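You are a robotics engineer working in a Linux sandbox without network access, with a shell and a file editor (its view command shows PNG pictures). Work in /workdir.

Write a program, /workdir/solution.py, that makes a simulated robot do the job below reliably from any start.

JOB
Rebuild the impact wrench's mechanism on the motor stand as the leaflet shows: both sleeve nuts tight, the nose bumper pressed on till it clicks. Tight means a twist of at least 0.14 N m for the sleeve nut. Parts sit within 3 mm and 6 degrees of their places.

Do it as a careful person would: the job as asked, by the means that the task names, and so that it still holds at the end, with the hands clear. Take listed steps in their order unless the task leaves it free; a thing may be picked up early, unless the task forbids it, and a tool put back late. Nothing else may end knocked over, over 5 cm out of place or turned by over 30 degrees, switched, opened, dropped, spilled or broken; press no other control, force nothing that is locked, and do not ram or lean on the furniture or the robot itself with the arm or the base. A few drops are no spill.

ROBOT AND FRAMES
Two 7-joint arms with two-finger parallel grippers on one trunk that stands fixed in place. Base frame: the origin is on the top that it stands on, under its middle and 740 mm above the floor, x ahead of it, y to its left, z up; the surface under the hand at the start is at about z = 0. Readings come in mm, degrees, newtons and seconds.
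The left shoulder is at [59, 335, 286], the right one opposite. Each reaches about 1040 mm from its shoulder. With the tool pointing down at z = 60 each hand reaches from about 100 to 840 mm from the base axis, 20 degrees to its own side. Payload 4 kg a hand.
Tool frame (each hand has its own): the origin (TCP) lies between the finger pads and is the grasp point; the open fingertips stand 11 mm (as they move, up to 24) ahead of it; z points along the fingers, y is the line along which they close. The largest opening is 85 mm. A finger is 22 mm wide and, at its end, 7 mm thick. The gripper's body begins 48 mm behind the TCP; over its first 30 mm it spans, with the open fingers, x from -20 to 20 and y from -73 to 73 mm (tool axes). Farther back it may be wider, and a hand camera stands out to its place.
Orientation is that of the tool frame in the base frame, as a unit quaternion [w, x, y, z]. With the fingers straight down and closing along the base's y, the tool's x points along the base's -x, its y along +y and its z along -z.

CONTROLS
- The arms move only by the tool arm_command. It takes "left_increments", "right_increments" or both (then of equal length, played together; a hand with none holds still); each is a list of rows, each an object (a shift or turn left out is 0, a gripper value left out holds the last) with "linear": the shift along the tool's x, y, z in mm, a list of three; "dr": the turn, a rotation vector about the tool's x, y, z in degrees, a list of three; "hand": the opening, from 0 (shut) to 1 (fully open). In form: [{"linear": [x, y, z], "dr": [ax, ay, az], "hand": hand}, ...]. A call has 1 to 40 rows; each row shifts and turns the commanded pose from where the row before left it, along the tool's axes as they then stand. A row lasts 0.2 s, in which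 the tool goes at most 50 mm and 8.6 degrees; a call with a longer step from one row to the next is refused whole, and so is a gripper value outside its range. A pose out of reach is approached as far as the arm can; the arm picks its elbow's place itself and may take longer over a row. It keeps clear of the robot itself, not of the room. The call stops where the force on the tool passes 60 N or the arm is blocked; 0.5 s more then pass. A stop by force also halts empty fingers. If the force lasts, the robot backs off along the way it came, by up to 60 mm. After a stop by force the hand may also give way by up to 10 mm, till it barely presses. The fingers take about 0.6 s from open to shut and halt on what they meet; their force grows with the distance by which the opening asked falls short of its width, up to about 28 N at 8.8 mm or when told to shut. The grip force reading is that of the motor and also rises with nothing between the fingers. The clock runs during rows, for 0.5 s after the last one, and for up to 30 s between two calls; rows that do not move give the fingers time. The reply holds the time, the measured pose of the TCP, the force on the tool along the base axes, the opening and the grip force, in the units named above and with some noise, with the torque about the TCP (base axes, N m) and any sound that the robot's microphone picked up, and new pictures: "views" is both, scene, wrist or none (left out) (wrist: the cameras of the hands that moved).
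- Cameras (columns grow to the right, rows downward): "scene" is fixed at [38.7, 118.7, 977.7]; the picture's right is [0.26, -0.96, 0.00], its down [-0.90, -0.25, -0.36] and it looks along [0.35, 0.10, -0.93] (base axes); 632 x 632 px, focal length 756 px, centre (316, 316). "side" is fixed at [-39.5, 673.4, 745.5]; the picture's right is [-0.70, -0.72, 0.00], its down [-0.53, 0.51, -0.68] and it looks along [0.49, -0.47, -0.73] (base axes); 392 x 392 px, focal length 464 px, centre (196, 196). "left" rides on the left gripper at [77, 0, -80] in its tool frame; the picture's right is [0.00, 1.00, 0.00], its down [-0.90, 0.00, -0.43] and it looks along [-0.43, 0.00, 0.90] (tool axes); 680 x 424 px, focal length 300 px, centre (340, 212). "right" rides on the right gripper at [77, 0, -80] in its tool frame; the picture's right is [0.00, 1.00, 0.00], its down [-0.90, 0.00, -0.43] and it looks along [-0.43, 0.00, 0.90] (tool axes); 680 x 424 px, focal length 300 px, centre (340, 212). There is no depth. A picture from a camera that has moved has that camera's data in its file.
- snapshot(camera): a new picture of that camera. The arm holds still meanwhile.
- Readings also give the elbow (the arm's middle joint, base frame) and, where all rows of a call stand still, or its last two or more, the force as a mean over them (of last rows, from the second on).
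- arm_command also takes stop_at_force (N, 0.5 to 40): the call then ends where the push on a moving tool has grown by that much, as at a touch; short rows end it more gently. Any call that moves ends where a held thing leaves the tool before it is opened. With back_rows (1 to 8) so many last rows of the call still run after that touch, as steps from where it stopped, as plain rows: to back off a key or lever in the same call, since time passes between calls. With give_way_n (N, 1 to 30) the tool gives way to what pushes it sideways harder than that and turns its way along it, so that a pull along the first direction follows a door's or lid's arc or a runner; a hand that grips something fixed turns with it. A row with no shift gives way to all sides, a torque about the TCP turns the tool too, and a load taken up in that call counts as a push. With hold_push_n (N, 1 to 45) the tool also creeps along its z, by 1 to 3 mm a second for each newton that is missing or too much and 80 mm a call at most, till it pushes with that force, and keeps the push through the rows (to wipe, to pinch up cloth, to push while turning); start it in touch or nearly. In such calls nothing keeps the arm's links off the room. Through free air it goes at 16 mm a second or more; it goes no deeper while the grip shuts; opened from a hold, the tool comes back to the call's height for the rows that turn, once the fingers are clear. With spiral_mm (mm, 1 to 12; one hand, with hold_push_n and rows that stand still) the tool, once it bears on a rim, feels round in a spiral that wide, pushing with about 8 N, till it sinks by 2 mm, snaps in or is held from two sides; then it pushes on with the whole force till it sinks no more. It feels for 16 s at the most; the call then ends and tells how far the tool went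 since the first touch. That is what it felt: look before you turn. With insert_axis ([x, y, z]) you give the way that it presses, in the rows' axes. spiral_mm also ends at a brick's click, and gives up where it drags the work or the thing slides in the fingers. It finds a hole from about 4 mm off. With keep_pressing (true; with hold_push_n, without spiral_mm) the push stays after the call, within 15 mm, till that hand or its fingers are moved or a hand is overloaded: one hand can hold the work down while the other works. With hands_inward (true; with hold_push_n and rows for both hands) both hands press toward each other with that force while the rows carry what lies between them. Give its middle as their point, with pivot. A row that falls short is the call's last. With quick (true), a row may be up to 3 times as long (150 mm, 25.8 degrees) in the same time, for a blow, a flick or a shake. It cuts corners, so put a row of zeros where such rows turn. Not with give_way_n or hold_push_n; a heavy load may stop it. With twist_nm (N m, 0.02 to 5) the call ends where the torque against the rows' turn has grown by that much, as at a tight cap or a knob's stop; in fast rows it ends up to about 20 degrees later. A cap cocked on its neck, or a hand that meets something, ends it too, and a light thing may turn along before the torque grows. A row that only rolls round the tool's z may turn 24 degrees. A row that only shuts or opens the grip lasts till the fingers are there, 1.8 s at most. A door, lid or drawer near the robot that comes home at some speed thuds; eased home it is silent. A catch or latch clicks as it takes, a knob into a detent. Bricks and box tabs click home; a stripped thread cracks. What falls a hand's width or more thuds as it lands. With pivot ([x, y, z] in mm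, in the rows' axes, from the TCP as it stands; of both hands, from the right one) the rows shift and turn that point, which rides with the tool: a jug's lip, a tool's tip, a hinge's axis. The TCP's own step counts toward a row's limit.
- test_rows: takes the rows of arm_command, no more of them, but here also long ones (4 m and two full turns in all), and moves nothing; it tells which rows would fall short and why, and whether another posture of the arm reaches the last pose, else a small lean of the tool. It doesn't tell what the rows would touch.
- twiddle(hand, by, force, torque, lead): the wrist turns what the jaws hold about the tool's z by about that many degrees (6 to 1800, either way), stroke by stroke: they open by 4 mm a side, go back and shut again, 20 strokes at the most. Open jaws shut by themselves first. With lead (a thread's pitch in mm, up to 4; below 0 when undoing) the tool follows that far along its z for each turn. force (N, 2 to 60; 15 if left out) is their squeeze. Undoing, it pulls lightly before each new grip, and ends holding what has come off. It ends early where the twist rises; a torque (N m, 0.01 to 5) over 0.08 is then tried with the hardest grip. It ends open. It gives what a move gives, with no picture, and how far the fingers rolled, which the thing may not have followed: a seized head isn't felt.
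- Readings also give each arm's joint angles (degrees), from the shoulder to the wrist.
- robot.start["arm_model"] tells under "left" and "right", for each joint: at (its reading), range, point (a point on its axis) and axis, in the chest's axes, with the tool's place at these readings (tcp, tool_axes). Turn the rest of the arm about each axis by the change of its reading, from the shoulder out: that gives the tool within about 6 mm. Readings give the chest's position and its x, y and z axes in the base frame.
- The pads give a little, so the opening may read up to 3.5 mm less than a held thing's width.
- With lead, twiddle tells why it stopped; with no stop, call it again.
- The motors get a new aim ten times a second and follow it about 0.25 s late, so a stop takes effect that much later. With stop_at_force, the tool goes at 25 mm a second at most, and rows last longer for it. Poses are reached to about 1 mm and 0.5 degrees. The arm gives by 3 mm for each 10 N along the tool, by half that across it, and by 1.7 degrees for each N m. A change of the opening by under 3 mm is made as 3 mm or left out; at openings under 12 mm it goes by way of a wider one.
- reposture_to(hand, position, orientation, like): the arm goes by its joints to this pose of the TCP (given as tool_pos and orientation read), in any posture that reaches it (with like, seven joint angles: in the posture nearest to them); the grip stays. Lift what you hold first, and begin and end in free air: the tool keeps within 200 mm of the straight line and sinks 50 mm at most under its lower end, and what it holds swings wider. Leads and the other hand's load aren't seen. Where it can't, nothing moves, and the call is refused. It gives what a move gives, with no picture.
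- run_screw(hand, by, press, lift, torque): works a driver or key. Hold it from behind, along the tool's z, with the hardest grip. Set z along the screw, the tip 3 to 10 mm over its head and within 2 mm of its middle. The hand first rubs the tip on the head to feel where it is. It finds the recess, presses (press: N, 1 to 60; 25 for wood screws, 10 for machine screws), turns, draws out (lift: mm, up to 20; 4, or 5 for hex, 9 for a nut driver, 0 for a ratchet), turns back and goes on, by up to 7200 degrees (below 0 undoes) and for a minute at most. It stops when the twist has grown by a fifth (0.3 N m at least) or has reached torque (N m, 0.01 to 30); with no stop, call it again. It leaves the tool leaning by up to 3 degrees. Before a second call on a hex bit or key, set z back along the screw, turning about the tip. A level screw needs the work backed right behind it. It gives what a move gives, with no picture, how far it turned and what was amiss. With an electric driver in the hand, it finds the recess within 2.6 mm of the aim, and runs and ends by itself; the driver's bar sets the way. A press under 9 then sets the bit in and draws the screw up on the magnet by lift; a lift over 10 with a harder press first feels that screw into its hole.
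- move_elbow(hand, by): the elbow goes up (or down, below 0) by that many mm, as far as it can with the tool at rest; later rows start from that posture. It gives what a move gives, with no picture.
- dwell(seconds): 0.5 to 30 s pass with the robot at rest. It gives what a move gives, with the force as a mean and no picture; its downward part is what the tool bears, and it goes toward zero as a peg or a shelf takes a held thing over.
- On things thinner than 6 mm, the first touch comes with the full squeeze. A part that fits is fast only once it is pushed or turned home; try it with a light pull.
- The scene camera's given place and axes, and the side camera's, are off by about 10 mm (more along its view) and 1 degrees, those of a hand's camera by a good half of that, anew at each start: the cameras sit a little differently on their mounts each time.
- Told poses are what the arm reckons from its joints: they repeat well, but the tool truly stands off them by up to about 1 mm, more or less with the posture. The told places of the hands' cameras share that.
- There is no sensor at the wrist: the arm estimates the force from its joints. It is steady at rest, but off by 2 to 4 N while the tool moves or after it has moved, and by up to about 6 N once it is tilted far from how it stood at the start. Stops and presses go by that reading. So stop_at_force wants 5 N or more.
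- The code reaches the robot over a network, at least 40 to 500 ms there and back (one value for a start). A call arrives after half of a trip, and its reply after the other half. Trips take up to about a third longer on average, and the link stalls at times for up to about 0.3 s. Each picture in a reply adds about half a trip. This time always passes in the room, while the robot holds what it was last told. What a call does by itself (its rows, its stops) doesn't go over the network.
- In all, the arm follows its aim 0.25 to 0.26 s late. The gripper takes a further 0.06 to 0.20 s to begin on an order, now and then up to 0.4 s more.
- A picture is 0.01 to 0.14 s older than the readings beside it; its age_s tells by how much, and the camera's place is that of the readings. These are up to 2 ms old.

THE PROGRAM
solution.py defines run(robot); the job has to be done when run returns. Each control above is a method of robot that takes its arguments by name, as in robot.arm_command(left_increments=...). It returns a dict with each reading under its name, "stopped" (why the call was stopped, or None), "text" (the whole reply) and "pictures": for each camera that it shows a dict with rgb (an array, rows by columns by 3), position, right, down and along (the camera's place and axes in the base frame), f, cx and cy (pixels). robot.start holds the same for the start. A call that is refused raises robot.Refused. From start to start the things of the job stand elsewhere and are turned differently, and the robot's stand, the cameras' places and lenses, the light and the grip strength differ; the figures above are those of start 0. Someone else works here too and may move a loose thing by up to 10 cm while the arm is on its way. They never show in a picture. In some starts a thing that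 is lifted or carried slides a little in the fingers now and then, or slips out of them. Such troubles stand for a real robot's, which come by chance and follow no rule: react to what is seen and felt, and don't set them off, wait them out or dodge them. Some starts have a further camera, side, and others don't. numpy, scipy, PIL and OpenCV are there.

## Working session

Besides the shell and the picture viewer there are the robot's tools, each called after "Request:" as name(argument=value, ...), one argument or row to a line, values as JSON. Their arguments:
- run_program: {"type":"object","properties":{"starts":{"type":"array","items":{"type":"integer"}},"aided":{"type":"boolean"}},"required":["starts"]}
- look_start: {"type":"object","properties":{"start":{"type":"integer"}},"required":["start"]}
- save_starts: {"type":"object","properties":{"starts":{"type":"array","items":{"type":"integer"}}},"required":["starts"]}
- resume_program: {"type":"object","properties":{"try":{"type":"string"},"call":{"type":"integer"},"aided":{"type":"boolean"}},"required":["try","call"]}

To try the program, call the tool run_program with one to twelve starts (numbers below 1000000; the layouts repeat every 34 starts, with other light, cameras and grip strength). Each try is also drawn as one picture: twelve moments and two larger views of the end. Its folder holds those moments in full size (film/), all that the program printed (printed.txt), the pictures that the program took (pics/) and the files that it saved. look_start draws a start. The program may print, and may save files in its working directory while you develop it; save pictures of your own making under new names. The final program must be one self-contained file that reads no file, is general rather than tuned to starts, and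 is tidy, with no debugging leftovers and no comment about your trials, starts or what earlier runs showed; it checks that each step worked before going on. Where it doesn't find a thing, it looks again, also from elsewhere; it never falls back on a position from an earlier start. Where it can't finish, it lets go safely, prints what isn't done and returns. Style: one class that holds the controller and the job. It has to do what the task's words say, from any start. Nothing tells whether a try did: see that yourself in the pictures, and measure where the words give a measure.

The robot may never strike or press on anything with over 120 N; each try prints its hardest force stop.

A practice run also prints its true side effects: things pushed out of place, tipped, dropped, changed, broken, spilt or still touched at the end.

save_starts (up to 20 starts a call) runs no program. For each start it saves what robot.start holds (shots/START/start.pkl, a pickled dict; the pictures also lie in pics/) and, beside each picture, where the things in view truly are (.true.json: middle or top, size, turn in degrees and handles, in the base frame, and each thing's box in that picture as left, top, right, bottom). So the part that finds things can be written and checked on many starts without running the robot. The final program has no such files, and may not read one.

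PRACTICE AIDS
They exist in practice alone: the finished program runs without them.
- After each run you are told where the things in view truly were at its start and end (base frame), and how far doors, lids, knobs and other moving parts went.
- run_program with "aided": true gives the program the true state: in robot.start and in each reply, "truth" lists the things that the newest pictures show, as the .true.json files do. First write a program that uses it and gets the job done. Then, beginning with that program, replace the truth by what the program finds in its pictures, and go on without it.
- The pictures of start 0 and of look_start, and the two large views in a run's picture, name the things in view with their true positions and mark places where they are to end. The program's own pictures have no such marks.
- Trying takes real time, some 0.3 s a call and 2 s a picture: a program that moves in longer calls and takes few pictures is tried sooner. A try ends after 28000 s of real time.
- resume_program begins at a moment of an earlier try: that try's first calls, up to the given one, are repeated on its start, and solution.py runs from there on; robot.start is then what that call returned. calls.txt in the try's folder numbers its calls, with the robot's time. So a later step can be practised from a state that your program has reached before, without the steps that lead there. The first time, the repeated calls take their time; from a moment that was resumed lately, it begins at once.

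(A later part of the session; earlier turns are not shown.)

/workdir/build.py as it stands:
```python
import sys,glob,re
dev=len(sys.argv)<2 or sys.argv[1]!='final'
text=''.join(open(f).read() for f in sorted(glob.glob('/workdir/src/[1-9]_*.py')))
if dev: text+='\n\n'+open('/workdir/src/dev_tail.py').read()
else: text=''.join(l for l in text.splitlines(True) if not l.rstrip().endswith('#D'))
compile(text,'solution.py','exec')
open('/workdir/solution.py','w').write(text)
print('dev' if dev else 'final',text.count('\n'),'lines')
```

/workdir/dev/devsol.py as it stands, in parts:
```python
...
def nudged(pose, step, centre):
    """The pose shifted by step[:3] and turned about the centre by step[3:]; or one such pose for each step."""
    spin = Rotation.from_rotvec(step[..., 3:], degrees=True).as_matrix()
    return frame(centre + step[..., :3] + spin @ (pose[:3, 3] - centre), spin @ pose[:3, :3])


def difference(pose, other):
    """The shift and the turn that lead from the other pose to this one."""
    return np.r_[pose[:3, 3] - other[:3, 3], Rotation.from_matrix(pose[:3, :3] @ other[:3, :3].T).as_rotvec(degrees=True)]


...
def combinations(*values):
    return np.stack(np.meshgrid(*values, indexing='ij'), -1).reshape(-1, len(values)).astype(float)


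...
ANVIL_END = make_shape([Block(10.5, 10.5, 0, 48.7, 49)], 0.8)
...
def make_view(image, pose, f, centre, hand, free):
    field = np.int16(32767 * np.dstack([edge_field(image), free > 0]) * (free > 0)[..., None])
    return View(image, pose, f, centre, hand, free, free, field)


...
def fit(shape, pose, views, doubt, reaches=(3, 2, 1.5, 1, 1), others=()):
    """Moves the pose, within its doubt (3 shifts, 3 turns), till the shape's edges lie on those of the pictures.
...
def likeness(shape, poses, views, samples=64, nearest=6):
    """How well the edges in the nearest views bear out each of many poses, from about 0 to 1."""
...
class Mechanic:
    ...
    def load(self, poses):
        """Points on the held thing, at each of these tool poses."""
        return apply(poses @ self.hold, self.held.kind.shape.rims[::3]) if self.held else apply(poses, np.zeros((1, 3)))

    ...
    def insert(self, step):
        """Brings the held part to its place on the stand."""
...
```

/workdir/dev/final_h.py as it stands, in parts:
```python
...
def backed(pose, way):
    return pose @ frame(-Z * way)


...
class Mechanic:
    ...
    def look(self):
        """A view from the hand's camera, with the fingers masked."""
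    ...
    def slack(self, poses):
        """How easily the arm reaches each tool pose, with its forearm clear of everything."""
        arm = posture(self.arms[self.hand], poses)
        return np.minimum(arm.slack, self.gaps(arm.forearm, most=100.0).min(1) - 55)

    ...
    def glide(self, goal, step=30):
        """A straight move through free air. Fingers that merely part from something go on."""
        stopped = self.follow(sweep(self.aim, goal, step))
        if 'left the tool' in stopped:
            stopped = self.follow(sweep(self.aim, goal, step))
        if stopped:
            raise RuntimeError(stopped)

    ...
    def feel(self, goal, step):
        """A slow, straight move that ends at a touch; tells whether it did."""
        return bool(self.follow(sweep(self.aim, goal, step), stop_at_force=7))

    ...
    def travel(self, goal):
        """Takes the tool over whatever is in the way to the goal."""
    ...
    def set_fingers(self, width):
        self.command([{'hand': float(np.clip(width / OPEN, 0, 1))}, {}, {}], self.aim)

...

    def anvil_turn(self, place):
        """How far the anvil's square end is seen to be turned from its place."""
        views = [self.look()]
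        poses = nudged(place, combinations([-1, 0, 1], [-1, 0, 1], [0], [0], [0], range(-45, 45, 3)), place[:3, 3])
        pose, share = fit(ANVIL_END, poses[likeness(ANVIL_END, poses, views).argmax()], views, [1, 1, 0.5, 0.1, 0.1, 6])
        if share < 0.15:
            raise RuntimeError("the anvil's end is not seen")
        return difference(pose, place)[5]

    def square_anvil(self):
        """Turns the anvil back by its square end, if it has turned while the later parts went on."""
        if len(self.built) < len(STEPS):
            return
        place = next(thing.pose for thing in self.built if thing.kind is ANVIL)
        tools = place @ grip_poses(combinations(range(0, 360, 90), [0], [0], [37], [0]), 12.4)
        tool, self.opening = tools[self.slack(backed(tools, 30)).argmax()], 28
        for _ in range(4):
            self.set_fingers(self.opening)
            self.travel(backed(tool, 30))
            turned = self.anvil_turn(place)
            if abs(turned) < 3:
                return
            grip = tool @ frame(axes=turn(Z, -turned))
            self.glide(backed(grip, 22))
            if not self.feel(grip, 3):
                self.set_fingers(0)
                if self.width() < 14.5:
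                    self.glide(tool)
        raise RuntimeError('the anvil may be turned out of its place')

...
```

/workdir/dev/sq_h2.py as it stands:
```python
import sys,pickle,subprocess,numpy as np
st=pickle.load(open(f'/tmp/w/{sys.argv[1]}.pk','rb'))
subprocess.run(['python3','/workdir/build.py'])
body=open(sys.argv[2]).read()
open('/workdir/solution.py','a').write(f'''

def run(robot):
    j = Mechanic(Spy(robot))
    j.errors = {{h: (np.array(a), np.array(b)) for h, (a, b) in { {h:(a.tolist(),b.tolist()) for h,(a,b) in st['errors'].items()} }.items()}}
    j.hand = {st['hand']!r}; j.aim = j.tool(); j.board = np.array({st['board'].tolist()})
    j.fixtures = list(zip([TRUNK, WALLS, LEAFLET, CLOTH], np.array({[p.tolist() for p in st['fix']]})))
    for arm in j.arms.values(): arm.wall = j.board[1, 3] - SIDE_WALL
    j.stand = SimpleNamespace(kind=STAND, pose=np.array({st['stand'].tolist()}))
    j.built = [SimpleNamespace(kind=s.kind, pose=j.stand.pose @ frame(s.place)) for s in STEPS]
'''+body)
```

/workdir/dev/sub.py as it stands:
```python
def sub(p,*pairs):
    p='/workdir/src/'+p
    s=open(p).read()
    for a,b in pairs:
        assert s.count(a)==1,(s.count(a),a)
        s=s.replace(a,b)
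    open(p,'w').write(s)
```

Request:
resume_program(
  try="047_start1035",
  call=611,
  aided=true,
)

```text
start 1035: the program ran to its end; ended at 1610 s after 75 calls; force stops 0; side effects: none; picture: runs/048_start1035/film.png
truly, at the start (base frame, mm): motor stand middle [399.0, 129.0, 57.0], turned -171.0 degrees; sun gear middle [234.0, 362.0, 18.0], turned 110.0 degrees; planet gear middle [257.0, 253.0, 18.0], turned -104.0 degrees; planet gear middle [327.0, 537.0, 6.0], turned 127.0 degrees; planet gear middle [281.0, 304.0, 18.0], turned -125.0 degrees; ring gear middle [358.0, 309.0, 18.0], turned -90.0 degrees; cam shaft middle [335.0, 385.0, 43.0], turned 52.0 degrees; spring seat middle [377.0, 520.0, 19.0], turned -4.0 degrees; hammer spring middle [418.0, 294.0, 23.0], turned 20.0 degrees; impact hammer middle [473.0, 381.0, 26.0], turned 63.0 degrees; square drive anvil middle [341.0, -104.0, 37.0], turned 91.0 degrees; bronze bushing middle [286.0, 30.0, 18.0], turned -83.0 degrees; hammer case middle [446.0, -26.0, 60.0], turned -90.0 degrees; sleeve nut middle [358.0, 24.0, 55.0], turned -90.0 degrees; sleeve nut middle [358.0, -46.0, 55.0], turned -90.0 degrees; nose bumper middle [130.0, 85.0, 7.0], turned -45.0 degrees
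truly, at the end (base frame, mm): motor stand middle [399.0, 129.0, 57.0], turned -171.0 degrees; sun gear middle [399.0, 129.0, 88.0], turned 5.0 degrees; planet gear middle [401.0, 114.0, 88.0], turned 85.0 degrees; planet gear middle [386.0, 134.0, 88.0], turned -147.0 degrees; planet gear middle [410.0, 138.0, 88.0], turned -158.0 degrees; ring gear middle [399.0, 129.0, 88.0], turned 168.0 degrees; cam shaft middle [399.0, 129.0, 125.0], turned 69.0 degrees; spring seat middle [400.0, 128.0, 106.0], turned -31.0 degrees; hammer spring middle [401.0, 128.0, 115.0], turned 60.0 degrees; impact hammer middle [399.0, 128.0, 140.0], turned 10.0 degrees; square drive anvil middle [399.0, 128.0, 172.0], turned 30.0 degrees; bronze bushing middle [399.0, 128.0, 161.0], turned -161.0 degrees; hammer case middle [399.0, 128.0, 130.0], turned 9.0 degrees; sleeve nut middle [445.0, 136.0, 131.0], turned -51.0 degrees; sleeve nut middle [354.0, 122.0, 131.0], turned 134.0 degrees; nose bumper middle [399.0, 128.0, 173.0], turned 152.0 degrees
[38.78 38.79 38.8  38.79]
0 {'motor stand': -171.0, 'square drive anvil': 8.0}
6 {'motor stand': -171.0, 'square drive anvil': 14.0}
-9 {'motor stand': -171.0, 'square drive anvil': -1.0}
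22 {'motor stand': -171.0, 'square drive anvil': 30.0}
```

```bash
cd /workdir && python3 dev/sq_h2.py 047_start1033 dev/body_collect.txt
```

```text
dev 1767 lines
```

Request:
resume_program(
  try="047_start1033",
  call=475,
  aided=true,
)

```text
start 1033: the program ran to its end; ended at 1207 s after 65 calls; force stops 0; side effects: none; picture: runs/049_start1033/film.png
truly, at the start (base frame, mm): motor stand middle [396.0, -38.0, 57.0], turned -84.0 degrees; sun gear middle [300.0, 259.0, 18.0], turned -151.0 degrees; planet gear middle [191.0, 165.0, 6.0], turned 125.0 degrees; planet gear middle [353.0, 338.0, 6.0], turned -42.0 degrees; planet gear middle [271.0, 26.0, 18.0], turned -138.0 degrees; ring gear middle [358.0, 109.0, 18.0], turned -90.0 degrees; cam shaft middle [358.0, 199.0, 43.0], turned -90.0 degrees; spring seat middle [119.0, 140.0, 7.0], turned 7.0 degrees; hammer spring middle [422.0, 116.0, 23.0], turned 147.0 degrees; impact hammer middle [423.0, 207.0, 26.0], turned 24.0 degrees; square drive anvil middle [260.0, -129.0, 37.0], turned -46.0 degrees; bronze bushing middle [301.0, -71.0, 18.0], turned 64.0 degrees; hammer case middle [446.0, -226.0, 60.0], turned -90.0 degrees; sleeve nut middle [358.0, -176.0, 55.0], turned -90.0 degrees; sleeve nut middle [358.0, -246.0, 55.0], turned -90.0 degrees; nose bumper middle [309.0, -402.0, 16.0], turned -164.0 degrees
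truly, at the end (base frame, mm): motor stand middle [396.0, -38.0, 57.0], turned -84.0 degrees; sun gear middle [397.0, -38.0, 88.0], turned 108.0 degrees; planet gear middle [391.0, -51.0, 88.0], turned 118.0 degrees; ring gear middle [397.0, -37.0, 88.0], turned 161.0 degrees; cam shaft middle [397.0, -38.0, 125.0], turned 156.0 degrees; spring seat middle [397.0, -38.0, 106.0], turned 139.0 degrees; hammer spring middle [397.0, -38.0, 115.0], turned 102.0 degrees; impact hammer middle [397.0, -38.0, 140.0], turned -84.0 degrees; square drive anvil middle [397.0, -38.0, 172.0], turned 118.0 degrees; bronze bushing middle [397.0, -38.0, 161.0], turned 93.0 degrees; hammer case middle [396.0, -38.0, 130.0], turned -84.0 degrees; sleeve nut middle [392.0, 8.0, 131.0], turned 13.0 degrees; sleeve nut middle [401.0, -84.0, 131.0], turned 13.0 degrees; nose bumper middle [396.0, -38.0, 173.0], turned -126.0 degrees; impact wrench parts board middle [366.0, -36.0, 13.0], turned -90.0 degrees; impact mechanism leaflet middle [629.0, -20.0, 133.0], turned -90.0 degrees
[45.   29.86 45.   45.  ]
0 {'motor stand': -84.0, 'square drive anvil': 97.0}
6 {'motor stand': -84.0, 'square drive anvil': 102.0}
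-9 {'motor stand': -84.0, 'square drive anvil': 87.0}
22 {'motor stand': -84.0, 'square drive anvil': 118.0}
```

```bash
cd /workdir && python3 dev/sq_h2.py 047_start1027 dev/body_collect.txt
```

```text
dev 1767 lines
```

Request:
resume_program(
  try="047_start1027",
  call=552,
  aided=true,
)

```text
start 1027: the program ran to its end; ended at 1285 s after 64 calls; force stops 0; side effects: none; picture: runs/050_start1027/film.png
truly, at the start (base frame, mm): motor stand middle [356.0, 143.0, 57.0], turned -2.0 degrees; sun gear middle [287.0, 232.0, 18.0], turned -85.0 degrees; planet gear middle [145.0, 328.0, 6.0], turned 112.0 degrees; planet gear middle [247.0, 395.0, 18.0], turned -171.0 degrees; planet gear middle [325.0, 450.0, 18.0], turned -7.0 degrees; ring gear middle [329.0, 298.0, 18.0], turned 50.0 degrees; cam shaft middle [387.0, 388.0, 43.0], turned -66.0 degrees; spring seat middle [236.0, 456.0, 19.0], turned 150.0 degrees; hammer spring middle [466.0, 268.0, 23.0], turned 31.0 degrees; impact hammer middle [477.0, 369.0, 26.0], turned -155.0 degrees; square drive anvil middle [190.0, 24.0, 10.0], turned -113.0 degrees; bronze bushing middle [255.0, -136.0, 18.0], turned 141.0 degrees; hammer case middle [444.0, 12.0, 60.0], turned -13.0 degrees; sleeve nut middle [360.0, 17.0, 55.0], turned -90.0 degrees; sleeve nut middle [360.0, -53.0, 55.0], turned -90.0 degrees; nose bumper middle [301.0, 34.0, 19.0], turned -174.0 degrees
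truly, at the end (base frame, mm): motor stand middle [356.0, 144.0, 57.0], turned -1.0 degrees; sun gear middle [356.0, 144.0, 88.0], turned 174.0 degrees; planet gear middle [368.0, 136.0, 88.0], turned -99.0 degrees; planet gear middle [343.0, 137.0, 88.0], turned 118.0 degrees; planet gear middle [356.0, 158.0, 88.0], turned 162.0 degrees; ring gear middle [356.0, 144.0, 88.0], turned 84.0 degrees; cam shaft middle [356.0, 144.0, 125.0], turned -1.0 degrees; spring seat middle [356.0, 144.0, 106.0], turned 85.0 degrees; hammer spring middle [357.0, 144.0, 115.0], turned 73.0 degrees; impact hammer middle [356.0, 144.0, 140.0], turned 178.0 degrees; square drive anvil middle [356.0, 145.0, 172.0], turned 20.0 degrees; hammer case middle [356.0, 144.0, 130.0], turned 179.0 degrees; sleeve nut middle [310.0, 145.0, 131.0], turned -118.0 degrees; sleeve nut middle [402.0, 142.0, 131.0], turned 96.0 degrees; nose bumper middle [356.0, 144.0, 173.0], turned 88.0 degrees; impact wrench parts board middle [368.0, 157.0, 13.0], turned -90.0 degrees
[40.32 25.62 40.32 40.32]
0 {'motor stand': -1.0, 'square drive anvil': -2.0}
6 {'motor stand': -1.0, 'square drive anvil': 3.0}
-9 {'motor stand': -1.0, 'square drive anvil': -11.0}
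22 {'motor stand': -1.0, 'square drive anvil': 20.0}
```

```bash
cd /workdir && cp dev/final_h.py solution.py
```

```text
(no output)
```

```bash
cd /workdir && cat > dev/sq3.py <<'E'
import sys,glob,os,pickle
sys.path.insert(0,'/workdir/dev'); os.chdir('/tmp/w')
import numpy as np
from devsol import *
def meas(sh,place,views,others=(),reaches=(3,2,1.5,1,1)):
    poses = nudged(place, combinations([-1, 0, 1], [-1, 0, 1], [0], [0], [0], range(-45, 45, 3)), place[:3, 3])
    pose, share = fit(sh, poses[likeness(sh, poses, views).argmax()], views, [1, 1, 0.5, 0.1, 0.1, 6],reaches,others)
    return difference(pose, place)[5], share
D=[]
for f in sorted(glob.glob('/workdir/runs/0[45]*/sqdata.pk')):
    for tr,vs,place in pickle.load(open(f,'rb')):
        t=(tr['square drive anvil']-tr['motor stand']+45)%90-45
        D.append((t,[make_view(v['rgb'],v['pose'],v['f'],v['centre'],v['hand'],np.uint8(v['free'])*255) for v in vs],place))
w=lambda a:(a+45)%90-45
for t,views,place in D:
    one=np.array([meas(ANVIL_END,place,[v]) for v in views]); a,s=meas(ANVIL_END,place,views); b,s2=meas(ANVIL_END,place,views,(),(2,1.5,1,1))
    print(f'{t:5.0f}',w(one[:,0]-t).round(1),one[:,1].round(2),'joint',round(w(a-t),1),round(s,2),'tight',round(w(b-t),1),round(s2,2),'pairs',[round(float(w(meas(ANVIL_END,place,[views[i],views[k]])[0]-t)),1) for i,k in((0,1),(1,2),(2,3),(0,3),(0,2),(1,3))])
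E
python3 dev/sq3.py
```

```text
   -1 [-5.9  2.1 -2.6  0. ] [0.32 0.42 0.24 0.74] joint -0.1 0.37 tight -0.2 0.37 pairs [2.7, 0.9, -0.5, -0.2, 2.3, 0.8]
    5 [ 0.1  0.8  9.5 -0.4] [0.4  0.41 0.17 0.69] joint -1.0 0.32 tight -1.0 0.32 pairs [0.6, 1.4, -0.1, -0.5, 2.0, -1.0]
  -10 [-3.2  0.8 -2.4  1.5] [0.41 0.36 0.22 0.67] joint 0.2 0.35 tight 0.1 0.35 pairs [-0.6, -0.4, 1.3, -0.2, -2.6, 2.8]
   21 [ 1.6  0.4 -2.5 -0.2] [0.46 0.45 0.21 0.67] joint 0.0 0.36 tight -0.0 0.36 pairs [2.3, 0.2, -0.3, 0.3, 1.2, -1.0]
    1 [ 0.6 -3.9 -0.5 -0.1] [0.31 0.19 0.65 0.68] joint 0.1 0.34 tight 0.2 0.33 pairs [0.2, -2.1, -0.2, 6.6, -0.1, -1.1]
    6 [-1.5 -8.8  0.2 -0.8] [0.3  0.21 0.68 0.68] joint -0.3 0.47 tight -0.3 0.47 pairs [0.2, -0.2, -0.5, -0.6, 0.0, -0.5]
   -9 [ 1.1 -1.4  0.8  0.2] [0.23 0.29 0.65 0.69] joint 0.3 0.39 tight 0.3 0.39 pairs [0.5, 0.4, 0.7, 0.6, 0.1, 0.4]
   22 [-1.  -0.7 -0.9 -1. ] [0.27 0.3  0.68 0.69] joint -1.0 0.37 tight -0.9 0.37 pairs [-0.2, -0.8, -1.1, -0.7, -0.9, -0.7]
   -1 [-2.6 -0.1 -1.6  1.1] [0.34 0.78 0.66 0.61] joint -0.2 0.54 tight -0.3 0.53 pairs [-0.9, -0.2, -0.1, -0.1, -1.7, -1.1]
    4 [-2.9  0.2  0.3  0.6] [0.29 0.69 0.7  0.44] joint 0.3 0.53 tight 0.2 0.52 pairs [-0.2, 0.3, 0.9, 2.2, 0.3, -0.0]
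  -10 [-0.9  1.  -1.6 -0.9] [0.4  0.71 0.64 0.47] joint -0.1 0.52 tight -0.3 0.52 pairs [-0.4, -0.9, 0.4, -0.4, -1.0, 0.1]
   21 [-2.5 -0.5  0.1  0. ] [0.36 0.81 0.78 0.61] joint -0.9 0.54 tight -1.0 0.54 pairs [-0.5, -0.2, 0.3, -1.0, 0.2, -0.8]
```

```bash
cd /workdir && python3 - <<'E'
exec(open('/workdir/dev/sub.py').read())
sub('4_job.py',
('''    def anvil_turn(self, place):
        """How far the anvil's square end is seen to be turned from its place."""
        views = [self.look()]
''','''    def anvil_turn(self, place, tools):
        """How far the anvil's square end is turned from its place, as seen from over each of these tool poses."""
        views = []
        for tool in tools:
            self.travel(backed(tool, 30))
            views.append(self.look())
'''),
('''        tool, self.opening = tools[self.slack(backed(tools, 30)).argmax()], 28
        for _ in range(4):
            self.set_fingers(self.opening)
            self.travel(backed(tool, 30))
            turned = self.anvil_turn(place)
''','''        slack = self.slack(backed(tools, 30))
        tool, self.opening = tools[slack.argmax()], 28
        for _ in range(4):
            self.set_fingers(self.opening)
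            turned = self.anvil_turn(place, tools[slack >= min(5, slack.max())])
'''),
('''            self.glide(backed(grip, 22))
            if not self.feel(grip, 3):
''','''            self.travel(backed(grip, 22))
            if not self.feel(grip, 3):
'''))
E
python3 build.py && cp solution.py dev/devsol.py && python3 build.py final && cp solution.py dev/final_i.py && rm -rf src_i && cp -r src src_i && diff dev/final_h.py solution.py; python3 -m pyflakes solution.py 2>&1 | head
```

```text
dev 1770 lines
final 1662 lines
1572,1574c1572,1577
<     def anvil_turn(self, place):
<         """How far the anvil's square end is seen to be turned from its place."""
<         views = [self.look()]
---
>     def anvil_turn(self, place, tools):
>         """How far the anvil's square end is turned from its place, as seen from over each of these tool poses."""
>         views = []
>         for tool in tools:
>             self.travel(backed(tool, 30))
>             views.append(self.look())
1587c1590,1591
<         tool, self.opening = tools[self.slack(backed(tools, 30)).argmax()], 28
---
>         slack = self.slack(backed(tools, 30))
>         tool, self.opening = tools[slack.argmax()], 28
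1590,1591c1594
<             self.travel(backed(tool, 30))
<             turned = self.anvil_turn(place)
---
>             turned = self.anvil_turn(place, tools[slack >= min(5, slack.max())])
1595c1598
<             self.glide(backed(grip, 22))
---
>             self.travel(backed(grip, 22))
python3.13: No module named pyflakes
```

Request:
run_program(
  starts=[1048,1050,1051,1052,1053,1055,1069,1057,1062,1065,1073,1079],
)

```text
start 1048: the program ran to its end; ended at 1302 s after 538 calls; force stops 0; side effects: none; picture: runs/051_start1048/film.png
truly, at the start (base frame, mm): motor stand middle [401.0, 192.0, 57.0], turned 110.0 degrees; sun gear middle [273.0, 421.0, 18.0], turned -176.0 degrees; planet gear middle [345.0, 517.0, 18.0], turned 80.0 degrees; planet gear middle [300.0, 230.0, 18.0], turned 148.0 degrees; planet gear middle [303.0, 482.0, 18.0], turned -110.0 degrees; ring gear middle [366.0, 324.0, 18.0], turned -173.0 degrees; cam shaft middle [345.0, 414.0, 43.0], turned 7.0 degrees; spring seat middle [215.0, 374.0, 14.0], turned 124.0 degrees; hammer spring middle [488.0, 313.0, 23.0], turned -41.0 degrees; impact hammer middle [494.0, 411.0, 26.0], turned -175.0 degrees; square drive anvil middle [288.0, 126.0, 37.0], turned 44.0 degrees; bronze bushing middle [283.0, 61.0, 18.0], turned 125.0 degrees; hammer case middle [446.0, -26.0, 60.0], turned -90.0 degrees; sleeve nut middle [358.0, 24.0, 55.0], turned -90.0 degrees; sleeve nut middle [358.0, -46.0, 55.0], turned -90.0 degrees; nose bumper middle [151.0, 127.0, 7.0], turned 127.0 degrees
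truly, at the end (base frame, mm): motor stand middle [401.0, 192.0, 57.0], turned 110.0 degrees; sun gear middle [400.0, 192.0, 88.0], turned -66.0 degrees; planet gear middle [403.0, 206.0, 88.0], turned -138.0 degrees; planet gear middle [387.0, 187.0, 88.0], turned 162.0 degrees; planet gear middle [412.0, 182.0, 88.0], turned -59.0 degrees; ring gear middle [400.0, 191.0, 88.0], turned -158.0 degrees; cam shaft middle [400.0, 192.0, 125.0], turned 110.0 degrees; spring seat middle [400.0, 192.0, 106.0], turned 114.0 degrees; hammer spring middle [400.0, 191.0, 115.0], turned -176.0 degrees; impact hammer middle [401.0, 192.0, 140.0], turned -70.0 degrees; square drive anvil middle [401.0, 192.0, 172.0], turned 110.0 degrees; bronze bushing middle [400.0, 192.0, 161.0], turned 60.0 degrees; hammer case middle [401.0, 192.0, 130.0], turned 110.0 degrees; sleeve nut middle [417.0, 149.0, 131.0], turned 176.0 degrees; sleeve nut middle [385.0, 235.0, 131.0], turned -179.0 degrees; nose bumper middle [401.0, 192.0, 173.0], turned -47.0 degrees
sun gear: the fingers did not close on it
Done.

start 1050: the program ran to its end; ended at 1285 s after 493 calls; force stops 0; side effects: none; picture: runs/051_start1050/film.png
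truly, at the start (base frame, mm): motor stand middle [388.0, 153.0, 57.0], turned 106.0 degrees; sun gear middle [294.0, 240.0, 18.0], turned -5.0 degrees; planet gear middle [302.0, 413.0, 18.0], turned 37.0 degrees; planet gear middle [306.0, 373.0, 18.0], turned 11.0 degrees; planet gear middle [355.0, 517.0, 18.0], turned 152.0 degrees; ring gear middle [358.0, 309.0, 18.0], turned -90.0 degrees; cam shaft middle [381.0, 403.0, 43.0], turned -158.0 degrees; spring seat middle [220.0, 431.0, 16.0], turned 64.0 degrees; hammer spring middle [486.0, 306.0, 23.0], turned -49.0 degrees; impact hammer middle [458.0, 375.0, 26.0], turned -127.0 degrees; square drive anvil middle [197.0, 106.0, 25.0], turned 97.0 degrees; bronze bushing middle [301.0, -4.0, 18.0], turned -67.0 degrees; hammer case middle [446.0, -26.0, 60.0], turned -90.0 degrees; sleeve nut middle [358.0, 24.0, 55.0], turned -90.0 degrees; sleeve nut middle [358.0, -46.0, 55.0], turned -90.0 degrees; nose bumper middle [270.0, -114.0, 19.0], turned 67.0 degrees
truly, at the end (base frame, mm): motor stand middle [388.0, 153.0, 57.0], turned 106.0 degrees; sun gear middle [388.0, 153.0, 88.0], turned 107.0 degrees; planet gear middle [374.0, 149.0, 88.0], turned 134.0 degrees; planet gear middle [398.0, 143.0, 88.0], turned -122.0 degrees; planet gear middle [391.0, 167.0, 88.0], turned 120.0 degrees; ring gear middle [387.0, 153.0, 88.0], turned -14.0 degrees; cam shaft middle [388.0, 153.0, 125.0], turned 106.0 degrees; spring seat middle [388.0, 153.0, 106.0], turned -29.0 degrees; hammer spring middle [387.0, 153.0, 115.0], turned 92.0 degrees; impact hammer middle [387.0, 153.0, 140.0], turned 107.0 degrees; square drive anvil middle [388.0, 153.0, 172.0], turned -74.0 degrees; bronze bushing middle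 [388.0, 152.0, 161.0], turned 140.0 degrees; hammer case middle [388.0, 153.0, 130.0], turned -74.0 degrees; sleeve nut middle [401.0, 109.0, 131.0], turned 175.0 degrees; sleeve nut middle [375.0, 197.0, 131.0], turned 112.0 degrees; nose bumper middle [388.0, 153.0, 173.0], turned 55.0 degrees
Done.

start 1051: the program ran to its end; ended at 2398 s after 1135 calls; force stops 0; side effects: none; picture: runs/051_start1051/film.png
truly, at the start (base frame, mm): motor stand middle [360.0, 139.0, 57.0], turned 151.0 degrees; sun gear middle [311.0, 435.0, 18.0], turned 162.0 degrees; planet gear middle [309.0, 330.0, 18.0], turned 59.0 degrees; planet gear middle [301.0, 266.0, 18.0], turned -61.0 degrees; planet gear middle [131.0, 401.0, 6.0], turned 122.0 degrees; ring gear middle [433.0, 315.0, 18.0], turned 104.0 degrees; cam shaft middle [358.0, 399.0, 43.0], turned -90.0 degrees; spring seat middle [349.0, 529.0, 16.0], turned -149.0 degrees; hammer spring middle [497.0, 132.0, 23.0], turned -100.0 degrees; impact hammer middle [426.0, 399.0, 26.0], turned 20.0 degrees; square drive anvil middle [214.0, 130.0, 33.0], turned -80.0 degrees; bronze bushing middle [183.0, 49.0, 6.0], turned -161.0 degrees; hammer case middle [473.0, -26.0, 60.0], turned -88.0 degrees; sleeve nut middle [358.0, 24.0, 55.0], turned -90.0 degrees; sleeve nut middle [358.0, -46.0, 55.0], turned -90.0 degrees; nose bumper middle [152.0, -64.0, 7.0], turned -15.0 degrees
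truly, at the end (base frame, mm): motor stand middle [360.0, 140.0, 57.0], turned 151.0 degrees; sun gear middle [360.0, 140.0, 88.0], turned 163.0 degrees; planet gear middle [374.0, 140.0, 88.0], turned 0.0 degrees; planet gear middle [353.0, 127.0, 88.0], turned 64.0 degrees; planet gear middle [352.0, 152.0, 88.0], turned 142.0 degrees; ring gear middle [360.0, 140.0, 88.0], turned -35.0 degrees; cam shaft middle [360.0, 140.0, 125.0], turned 151.0 degrees; spring seat middle [361.0, 140.0, 106.0], turned -88.0 degrees; hammer spring middle [362.0, 140.0, 115.0], turned 91.0 degrees; impact hammer middle [361.0, 140.0, 140.0], turned -30.0 degrees; square drive anvil middle [360.0, 139.0, 172.0], turned -30.0 degrees; bronze bushing middle [360.0, 139.0, 161.0], turned -19.0 degrees; hammer case middle [519.0, -36.0, 46.0], turned 86.0 degrees; sleeve nut middle [358.0, 24.0, 55.0], turned -90.0 degrees; sleeve nut middle [358.0, -46.0, 55.0], turned -90.0 degrees; nose bumper middle [152.0, -64.0, 7.0], turned -15.0 degrees
spring seat: it slipped out of the fingers
spring seat: it slipped out of the fingers
spring seat: it is no longer where it was
anvil: it slipped out of the fingers
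bronze bushing: it slipped out of the fingers
bronze bushing: it slipped out of the fingers
bronze bushing: it slipped out of the fingers
hammer case: it slipped out of the fingers
hammer case: neither hand can get at it
not found: hammer case
Not done: the hammer case is not on; the sleeve nut is not on; the sleeve nut is not on; the nose bumper is not on

start 1052: the program ran to its end; ended at 1300 s after 496 calls; force stops 0; side effects: none; picture: runs/051_start1052/film.png
truly, at the start (base frame, mm): motor stand middle [362.0, -63.0, 57.0], turned -114.0 degrees; sun gear middle [184.0, 127.0, 6.0], turned -133.0 degrees; planet gear middle [319.0, 265.0, 18.0], turned 150.0 degrees; planet gear middle [235.0, 213.0, 18.0], turned 159.0 degrees; planet gear middle [279.0, 204.0, 18.0], turned 162.0 degrees; ring gear middle [355.0, 82.0, 18.0], turned -178.0 degrees; cam shaft middle [405.0, 218.0, 43.0], turned 67.0 degrees; spring seat middle [333.0, 330.0, 16.0], turned -164.0 degrees; hammer spring middle [443.0, 80.0, 23.0], turned 15.0 degrees; impact hammer middle [427.0, 149.0, 26.0], turned 95.0 degrees; square drive anvil middle [189.0, -72.0, 25.0], turned 129.0 degrees; bronze bushing middle [259.0, -307.0, 18.0], turned 90.0 degrees; hammer case middle [446.0, -226.0, 60.0], turned -90.0 degrees; sleeve nut middle [358.0, -176.0, 55.0], turned -90.0 degrees; sleeve nut middle [358.0, -246.0, 55.0], turned -90.0 degrees; nose bumper middle [360.0, -292.0, 19.0], turned 98.0 degrees
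truly, at the end (base frame, mm): motor stand middle [362.0, -63.0, 57.0], turned -114.0 degrees; planet gear middle [350.0, -71.0, 88.0], turned -90.0 degrees; planet gear middle [360.0, -48.0, 88.0], turned 166.0 degrees; planet gear middle [375.0, -69.0, 88.0], turned 31.0 degrees; ring gear middle [362.0, -63.0, 88.0], turned 169.0 degrees; cam shaft middle [362.0, -63.0, 125.0], turned -114.0 degrees; spring seat middle [361.0, -63.0, 106.0], turned -47.0 degrees; hammer spring middle [361.0, -63.0, 115.0], turned -94.0 degrees; impact hammer middle [361.0, -62.0, 140.0], turned 65.0 degrees; square drive anvil middle [362.0, -63.0, 172.0], turned 66.0 degrees; bronze bushing middle [362.0, -63.0, 161.0], turned -39.0 degrees; hammer case middle [362.0, -63.0, 130.0], turned -114.0 degrees; sleeve nut middle [381.0, -21.0, 131.0], turned -78.0 degrees; sleeve nut middle [343.0, -105.0, 131.0], turned 61.0 degrees; nose bumper middle [362.0, -63.0, 173.0], turned 139.0 degrees
Done.

start 1053: the program ran to its end; ended at 1283 s after 538 calls; force stops 0; side effects: none; picture: runs/051_start1053/film.png
truly, at the start (base frame, mm): motor stand middle [398.0, -66.0, 57.0], turned 13.0 degrees; sun gear middle [78.0, 151.0, 6.0], turned 65.0 degrees; planet gear middle [308.0, 65.0, 18.0], turned 65.0 degrees; planet gear middle [304.0, 185.0, 18.0], turned 32.0 degrees; planet gear middle [362.0, 283.0, 18.0], turned -136.0 degrees; ring gear middle [358.0, 109.0, 18.0], turned -90.0 degrees; cam shaft middle [494.0, 45.0, 43.0], turned -179.0 degrees; spring seat middle [218.0, 171.0, 15.0], turned -38.0 degrees; hammer spring middle [480.0, 101.0, 23.0], turned 113.0 degrees; impact hammer middle [368.0, 182.0, 26.0], turned -117.0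 degrees; square drive anvil middle [275.0, -389.0, 37.0], turned -68.0 degrees; bronze bushing middle [240.0, -137.0, 18.0], turned 17.0 degrees; hammer case middle [446.0, -226.0, 60.0], turned -90.0 degrees; sleeve nut middle [358.0, -176.0, 55.0], turned -90.0 degrees; sleeve nut middle [358.0, -246.0, 55.0], turned -90.0 degrees; nose bumper middle [354.0, -322.0, 19.0], turned -24.0 degrees
truly, at the end (base frame, mm): motor stand middle [398.0, -66.0, 57.0], turned 13.0 degrees; sun gear middle [398.0, -67.0, 88.0], turned -21.0 degrees; planet gear middle [395.0, -52.0, 88.0], turned -80.0 degrees; planet gear middle [388.0, -76.0, 88.0], turned -161.0 degrees; planet gear middle [412.0, -70.0, 88.0], turned -21.0 degrees; ring gear middle [399.0, -67.0, 88.0], turned -77.0 degrees; cam shaft middle [398.0, -67.0, 125.0], turned 133.0 degrees; spring seat middle [398.0, -67.0, 106.0], turned -10.0 degrees; hammer spring middle [399.0, -67.0, 115.0], turned -55.0 degrees; impact hammer middle [398.0, -67.0, 140.0], turned -167.0 degrees; square drive anvil middle [398.0, -67.0, 172.0], turned -166.0 degrees; bronze bushing middle [398.0, -67.0, 161.0], turned -115.0 degrees; hammer case middle [398.0, -67.0, 130.0], turned 13.0 degrees; sleeve nut middle [353.0, -77.0, 131.0], turned -119.0 degrees; sleeve nut middle [443.0, -56.0, 131.0], turned 8.0 degrees; nose bumper middle [398.0, -67.0, 173.0], turned -176.0 degrees
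Done.

start 1055: the program ran to its end; ended at 1365 s after 560 calls; force stops 0; side effects: none; picture: runs/051_start1055/film.png
truly, at the start (base frame, mm): motor stand middle [285.0, 88.0, 57.0], turned -19.0 degrees; sun gear middle [314.0, 395.0, 18.0], turned -174.0 degrees; planet gear middle [276.0, 437.0, 6.0], turned -47.0 degrees; planet gear middle [161.0, 254.0, 6.0], turned -115.0 degrees; planet gear middle [268.0, 303.0, 18.0], turned 96.0 degrees; ring gear middle [308.0, 209.0, 18.0], turned -90.0 degrees; cam shaft middle [347.0, 306.0, 43.0], turned -18.0 degrees; spring seat middle [233.0, 236.0, 19.0], turned -108.0 degrees; hammer spring middle [408.0, 5.0, 23.0], turned 38.0 degrees; impact hammer middle [420.0, 279.0, 26.0], turned -16.0 degrees; square drive anvil middle [138.0, -186.0, 25.0], turned -28.0 degrees; bronze bushing middle [192.0, -71.0, 18.0], turned 159.0 degrees; hammer case middle [416.0, -106.0, 60.0], turned 73.0 degrees; sleeve nut middle [308.0, -76.0, 55.0], turned -90.0 degrees; sleeve nut middle [308.0, -146.0, 55.0], turned -90.0 degrees; nose bumper middle [196.0, -300.0, 17.0], turned -4.0 degrees
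truly, at the end (base frame, mm): motor stand middle [285.0, 88.0, 57.0], turned -18.0 degrees; planet gear middle [295.0, 77.0, 88.0], turned 104.0 degrees; planet gear middle [271.0, 85.0, 88.0], turned -44.0 degrees; planet gear middle [290.0, 102.0, 88.0], turned 89.0 degrees; ring gear middle [286.0, 89.0, 88.0], turned 151.0 degrees; cam shaft middle [285.0, 88.0, 125.0], turned 102.0 degrees; spring seat middle [285.0, 89.0, 106.0], turned 112.0 degrees; hammer spring middle [286.0, 89.0, 115.0], turned 50.0 degrees; impact hammer middle [284.0, 89.0, 140.0], turned -18.0 degrees; square drive anvil middle [285.0, 89.0, 172.0], turned 162.0 degrees; bronze bushing middle [286.0, 88.0, 161.0], turned 176.0 degrees; hammer case middle [285.0, 89.0, 130.0], turned -19.0 degrees; sleeve nut middle [241.0, 103.0, 131.0], turned 65.0 degrees; sleeve nut middle [329.0, 73.0, 131.0], turned 45.0 degrees; nose bumper middle [285.0, 89.0, 173.0], turned -136.0 degrees
Done.

start 1069: the program ran to its end; ended at 1408 s after 530 calls; force stops 0; side effects: none; picture: runs/051_start1069/film.png
truly, at the start (base frame, mm): motor stand middle [399.0, 129.0, 57.0], turned -171.0 degrees; sun gear middle [234.0, 362.0, 18.0], turned 110.0 degrees; planet gear middle [257.0, 253.0, 18.0], turned -104.0 degrees; planet gear middle [327.0, 537.0, 6.0], turned 127.0 degrees; planet gear middle [281.0, 304.0, 18.0], turned -125.0 degrees; ring gear middle [358.0, 309.0, 18.0], turned -90.0 degrees; cam shaft middle [335.0, 385.0, 43.0], turned 52.0 degrees; spring seat middle [377.0, 520.0, 19.0], turned -4.0 degrees; hammer spring middle [418.0, 294.0, 23.0], turned 20.0 degrees; impact hammer middle [473.0, 381.0, 26.0], turned 63.0 degrees; square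 drive anvil middle [341.0, -104.0, 37.0], turned 91.0 degrees; bronze bushing middle [286.0, 30.0, 18.0], turned -83.0 degrees; hammer case middle [446.0, -26.0, 60.0], turned -90.0 degrees; sleeve nut middle [358.0, 24.0, 55.0], turned -90.0 degrees; sleeve nut middle [358.0, -46.0, 55.0], turned -90.0 degrees; nose bumper middle [129.0, 86.0, 7.0], turned -45.0 degrees
truly, at the end (base frame, mm): motor stand middle [399.0, 129.0, 57.0], turned -171.0 degrees; sun gear middle [399.0, 129.0, 88.0], turned -13.0 degrees; planet gear middle [401.0, 115.0, 88.0], turned 96.0 degrees; planet gear middle [385.0, 135.0, 88.0], turned 136.0 degrees; planet gear middle [411.0, 138.0, 88.0], turned -156.0 degrees; ring gear middle [399.0, 129.0, 88.0], turned -6.0 degrees; cam shaft middle [399.0, 130.0, 125.0], turned -171.0 degrees; spring seat middle [399.0, 129.0, 106.0], turned -164.0 degrees; hammer spring middle [400.0, 129.0, 115.0], turned -110.0 degrees; impact hammer middle [399.0, 130.0, 140.0], turned -171.0 degrees; square drive anvil middle [399.0, 129.0, 172.0], turned 8.0 degrees; bronze bushing middle [400.0, 129.0, 161.0], turned -20.0 degrees; hammer case middle [399.0, 129.0, 130.0], turned 9.0 degrees; sleeve nut middle [444.0, 136.0, 131.0], turned -56.0 degrees; sleeve nut middle [354.0, 122.0, 131.0], turned 73.0 degrees; nose bumper middle [399.0, 129.0, 173.0], turned 19.0 degrees
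sun gear: the fingers did not close on it
Done.

start 1057: the program ran to its end; ended at 1645 s after 683 calls; force stops 0; side effects: none; picture: runs/051_start1057/film.png
truly, at the start (base frame, mm): motor stand middle [347.0, 192.0, 57.0], turned 2.0 degrees; sun gear middle [187.0, 398.0, 6.0], turned -129.0 degrees; planet gear middle [287.0, 279.0, 18.0], turned 164.0 degrees; planet gear middle [228.0, 358.0, 18.0], turned 123.0 degrees; planet gear middle [203.0, 404.0, 6.0], turned -121.0 degrees; ring gear middle [358.0, 309.0, 18.0], turned -90.0 degrees; cam shaft middle [385.0, 414.0, 43.0], turned -63.0 degrees; spring seat middle [234.0, 445.0, 19.0], turned -4.0 degrees; hammer spring middle [488.0, 285.0, 23.0], turned 41.0 degrees; impact hammer middle [451.0, 399.0, 26.0], turned -90.0 degrees; square drive anvil middle [207.0, -140.0, 31.0], turned -105.0 degrees; bronze bushing middle [344.0, -210.0, 6.0], turned 148.0 degrees; hammer case middle [445.0, 20.0, 60.0], turned -180.0 degrees; sleeve nut middle [358.0, 24.0, 55.0], turned -90.0 degrees; sleeve nut middle [358.0, -46.0, 55.0], turned -90.0 degrees; nose bumper middle [279.0, -85.0, 19.0], turned -84.0 degrees
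truly, at the end (base frame, mm): motor stand middle [347.0, 192.0, 57.0], turned 2.0 degrees; planet gear middle [334.0, 184.0, 88.0], turned -55.0 degrees; planet gear middle [360.0, 185.0, 88.0], turned -116.0 degrees; planet gear middle [346.0, 206.0, 88.0], turned -118.0 degrees; ring gear middle [347.0, 192.0, 88.0], turned -53.0 degrees; cam shaft middle [347.0, 192.0, 125.0], turned 2.0 degrees; spring seat middle [346.0, 192.0, 106.0], turned -160.0 degrees; hammer spring middle [347.0, 192.0, 115.0], turned 28.0 degrees; impact hammer middle [347.0, 192.0, 140.0], turned 2.0 degrees; square drive anvil middle [347.0, 192.0, 172.0], turned -178.0 degrees; bronze bushing middle [347.0, 192.0, 161.0], turned -9.0 degrees; hammer case middle [348.0, 192.0, 130.0], turned -178.0 degrees; sleeve nut middle [301.0, 190.0, 131.0], turned 65.0 degrees; sleeve nut middle [393.0, 194.0, 131.0], turned 49.0 degrees; nose bumper middle [348.0, 192.0, 173.0], turned 80.0 degrees
ring gear: it slipped out of the fingers
spring seat: it slipped out of the fingers
bronze bushing: it slid in the fingers
bronze bushing: it slipped out of the fingers
bronze bushing: it slipped out of the fingers
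Done.

start 1062: the program ran to its end; ended at 1274 s after 542 calls; force stops 0; side effects: none; picture: runs/051_start1062/film.png
truly, at the start (base frame, mm): motor stand middle [406.0, 43.0, 57.0], turned -71.0 degrees; sun gear middle [303.0, 397.0, 18.0], turned -149.0 degrees; planet gear middle [117.0, 247.0, 6.0], turned -59.0 degrees; planet gear middle [267.0, 137.0, 18.0], turned -153.0 degrees; planet gear middle [199.0, 247.0, 6.0], turned -74.0 degrees; ring gear middle [335.0, 182.0, 18.0], turned 140.0 degrees; cam shaft middle [358.0, 299.0, 43.0], turned -90.0 degrees; spring seat middle [268.0, 338.0, 19.0], turned 161.0 degrees; hammer spring middle [452.0, 186.0, 23.0], turned -143.0 degrees; impact hammer middle [451.0, 299.0, 26.0], turned -90.0 degrees; square drive anvil middle [195.0, -75.0, 25.0], turned 32.0 degrees; bronze bushing middle [234.0, -139.0, 18.0], turned 140.0 degrees; hammer case middle [443.0, -100.0, 60.0], turned -2.0 degrees; sleeve nut middle [358.0, -76.0, 55.0], turned -90.0 degrees; sleeve nut middle [358.0, -146.0, 55.0], turned -90.0 degrees; nose bumper middle [122.0, -194.0, 7.0], turned 149.0 degrees
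truly, at the end (base frame, mm): motor stand middle [406.0, 43.0, 57.0], turned -71.0 degrees; sun gear middle [406.0, 43.0, 88.0], turned -62.0 degrees; planet gear middle [403.0, 29.0, 88.0], turned 108.0 degrees; planet gear middle [420.0, 48.0, 88.0], turned -10.0 degrees; planet gear middle [395.0, 53.0, 88.0], turned -41.0 degrees; ring gear middle [406.0, 43.0, 88.0], turned 3.0 degrees; cam shaft middle [406.0, 43.0, 125.0], turned -71.0 degrees; spring seat middle [405.0, 43.0, 106.0], turned -49.0 degrees; hammer spring middle [405.0, 44.0, 115.0], turned -32.0 degrees; impact hammer middle [406.0, 43.0, 140.0], turned 108.0 degrees; square drive anvil middle [406.0, 43.0, 172.0], turned -71.0 degrees; bronze bushing middle [407.0, 43.0, 161.0], turned -16.0 degrees; hammer case middle [406.0, 43.0, 130.0], turned -71.0 degrees; sleeve nut middle [391.0, 87.0, 131.0], turned 29.0 degrees; sleeve nut middle [421.0, 0.0, 131.0], turned -20.0 degrees; nose bumper middle [406.0, 43.0, 173.0], turned 85.0 degrees
sun gear: it slipped out of the fingers
hammer spring: it slipped out of the fingers
nose bumper: it slipped out of the fingers
Done.

start 1065: the program ran to its end; ended at 1233 s after 525 calls; force stops 0; side effects: none; picture: runs/051_start1065/film.png
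truly, at the start (base frame, mm): motor stand middle [342.0, -27.0, 57.0], turned -24.0 degrees; sun gear middle [285.0, 159.0, 18.0], turned 160.0 degrees; planet gear middle [386.0, 260.0, 18.0], turned -56.0 degrees; planet gear middle [237.0, 195.0, 18.0], turned -67.0 degrees; planet gear middle [315.0, 341.0, 8.0], turned 2.0 degrees; ring gear middle [382.0, 117.0, 18.0], turned -94.0 degrees; cam shaft middle [358.0, 199.0, 43.0], turned -90.0 degrees; spring seat middle [375.0, 309.0, 19.0], turned 167.0 degrees; hammer spring middle [475.0, 90.0, 23.0], turned 104.0 degrees; impact hammer middle [488.0, 171.0, 26.0], turned -6.0 degrees; square drive anvil middle [309.0, -377.0, 37.0], turned -105.0 degrees; bronze bushing middle [227.0, -315.0, 18.0], turned 27.0 degrees; hammer case middle [431.0, -185.0, 60.0], turned -108.0 degrees; sleeve nut middle [358.0, -176.0, 55.0], turned -90.0 degrees; sleeve nut middle [358.0, -246.0, 55.0], turned -90.0 degrees; nose bumper middle [168.0, -131.0, 7.0], turned -113.0 degrees
truly, at the end (base frame, mm): motor stand middle [342.0, -27.0, 57.0], turned -24.0 degrees; sun gear middle [342.0, -28.0, 88.0], turned 54.0 degrees; planet gear middle [328.0, -29.0, 88.0], turned -127.0 degrees; planet gear middle [348.0, -14.0, 88.0], turned 99.0 degrees; planet gear middle [350.0, -39.0, 88.0], turned 169.0 degrees; ring gear middle [342.0, -28.0, 88.0], turned -59.0 degrees; cam shaft middle [342.0, -27.0, 125.0], turned -144.0 degrees; spring seat middle [343.0, -28.0, 106.0], turned -32.0 degrees; hammer spring middle [343.0, -28.0, 115.0], turned -78.0 degrees; impact hammer middle [343.0, -27.0, 140.0], turned -25.0 degrees; square drive anvil middle [343.0, -27.0, 172.0], turned -24.0 degrees; bronze bushing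 middle [342.0, -27.0, 161.0], turned -63.0 degrees; hammer case middle [342.0, -28.0, 130.0], turned 156.0 degrees; sleeve nut middle [300.0, -8.0, 131.0], turned -159.0 degrees; sleeve nut middle [384.0, -46.0, 131.0], turned 170.0 degrees; nose bumper middle [342.0, -28.0, 173.0], turned -132.0 degrees
sun gear: the fingers did not close on it
Done.

start 1073: the program ran to its end; ended at 1249 s after 537 calls; force stops 0; side effects: none; picture: runs/051_start1073/film.png
truly, at the start (base frame, mm): motor stand middle [359.0, 54.0, 57.0], turned -63.0 degrees; sun gear middle [285.0, 281.0, 18.0], turned -63.0 degrees; planet gear middle [375.0, 373.0, 18.0], turned -129.0 degrees; planet gear middle [211.0, 314.0, 6.0], turned 128.0 degrees; planet gear middle [245.0, 355.0, 18.0], turned -150.0 degrees; ring gear middle [374.0, 201.0, 18.0], turned 171.0 degrees; cam shaft middle [358.0, 299.0, 43.0], turned -90.0 degrees; spring seat middle [307.0, 382.0, 19.0], turned -25.0 degrees; hammer spring middle [489.0, 127.0, 23.0], turned -49.0 degrees; impact hammer middle [478.0, 280.0, 26.0], turned -179.0 degrees; square drive anvil middle [259.0, -340.0, 10.0], turned 59.0 degrees; bronze bushing middle [279.0, -103.0, 18.0], turned 157.0 degrees; hammer case middle [446.0, -126.0, 60.0], turned -90.0 degrees; sleeve nut middle [358.0, -76.0, 55.0], turned -90.0 degrees; sleeve nut middle [358.0, -146.0, 55.0], turned -90.0 degrees; nose bumper middle [181.0, -64.0, 7.0], turned 143.0 degrees
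truly, at the end (base frame, mm): motor stand middle [359.0, 54.0, 57.0], turned -63.0 degrees; planet gear middle [358.0, 39.0, 88.0], turned -112.0 degrees; planet gear middle [372.0, 60.0, 88.0], turned 59.0 degrees; planet gear middle [347.0, 62.0, 88.0], turned -104.0 degrees; ring gear middle [358.0, 54.0, 88.0], turned -112.0 degrees; cam shaft middle [358.0, 54.0, 125.0], turned 57.0 degrees; spring seat middle [358.0, 54.0, 106.0], turned -26.0 degrees; hammer spring middle [359.0, 53.0, 115.0], turned 2.0 degrees; impact hammer middle [359.0, 54.0, 140.0], turned 117.0 degrees; square drive anvil middle [359.0, 54.0, 172.0], turned -62.0 degrees; bronze bushing middle [359.0, 53.0, 161.0], turned -122.0 degrees; hammer case middle [359.0, 54.0, 130.0], turned -63.0 degrees; sleeve nut middle [338.0, 95.0, 131.0], turned 163.0 degrees; sleeve nut middle [379.0, 13.0, 131.0], turned 5.0 degrees; nose bumper middle [359.0, 54.0, 173.0], turned 108.0 degrees
Done.

start 1079: the program ran to its end; ended at 1216 s after 519 calls; force stops 0; side effects: none; picture: runs/051_start1079/film.png
truly, at the start (base frame, mm): motor stand middle [381.0, 64.0, 57.0], turned -90.0 degrees; sun gear middle [181.0, 327.0, 6.0], turned -86.0 degrees; planet gear middle [299.0, 177.0, 18.0], turned -59.0 degrees; planet gear middle [362.0, 391.0, 18.0], turned -1.0 degrees; planet gear middle [354.0, 359.0, 18.0], turned 60.0 degrees; ring gear middle [370.0, 185.0, 18.0], turned -91.0 degrees; cam shaft middle [528.0, 318.0, 31.0], turned 140.0 degrees; spring seat middle [221.0, 356.0, 17.0], turned -99.0 degrees; hammer spring middle [335.0, 280.0, 23.0], turned 136.0 degrees; impact hammer middle [477.0, 155.0, 26.0], turned -98.0 degrees; square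 drive anvil middle [206.0, -104.0, 25.0], turned -176.0 degrees; bronze bushing middle [277.0, -100.0, 18.0], turned 95.0 degrees; hammer case middle [443.0, -72.0, 60.0], turned -19.0 degrees; sleeve nut middle [358.0, -76.0, 55.0], turned -90.0 degrees; sleeve nut middle [358.0, -146.0, 55.0], turned -90.0 degrees; nose bumper middle [340.0, -256.0, 19.0], turned 175.0 degrees
truly, at the end (base frame, mm): motor stand middle [381.0, 65.0, 57.0], turned -90.0 degrees; planet gear middle [396.0, 65.0, 88.0], turned -147.0 degrees; planet gear middle [374.0, 52.0, 88.0], turned 150.0 degrees; planet gear middle [374.0, 77.0, 88.0], turned 89.0 degrees; ring gear middle [382.0, 65.0, 88.0], turned -82.0 degrees; cam shaft middle [381.0, 65.0, 125.0], turned 30.0 degrees; spring seat middle [382.0, 65.0, 106.0], turned -16.0 degrees; hammer spring middle [382.0, 65.0, 115.0], turned -89.0 degrees; impact hammer middle [381.0, 65.0, 140.0], turned -90.0 degrees; square drive anvil middle [381.0, 65.0, 172.0], turned 90.0 degrees; bronze bushing middle [381.0, 65.0, 161.0], turned 76.0 degrees; hammer case middle [382.0, 65.0, 130.0], turned 90.0 degrees; sleeve nut middle [381.0, 111.0, 131.0], turned 84.0 degrees; sleeve nut middle [381.0, 19.0, 131.0], turned 35.0 degrees; nose bumper middle [382.0, 65.0, 173.0], turned -98.0 degrees
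spring seat: the fingers did not close on it
Done.
```

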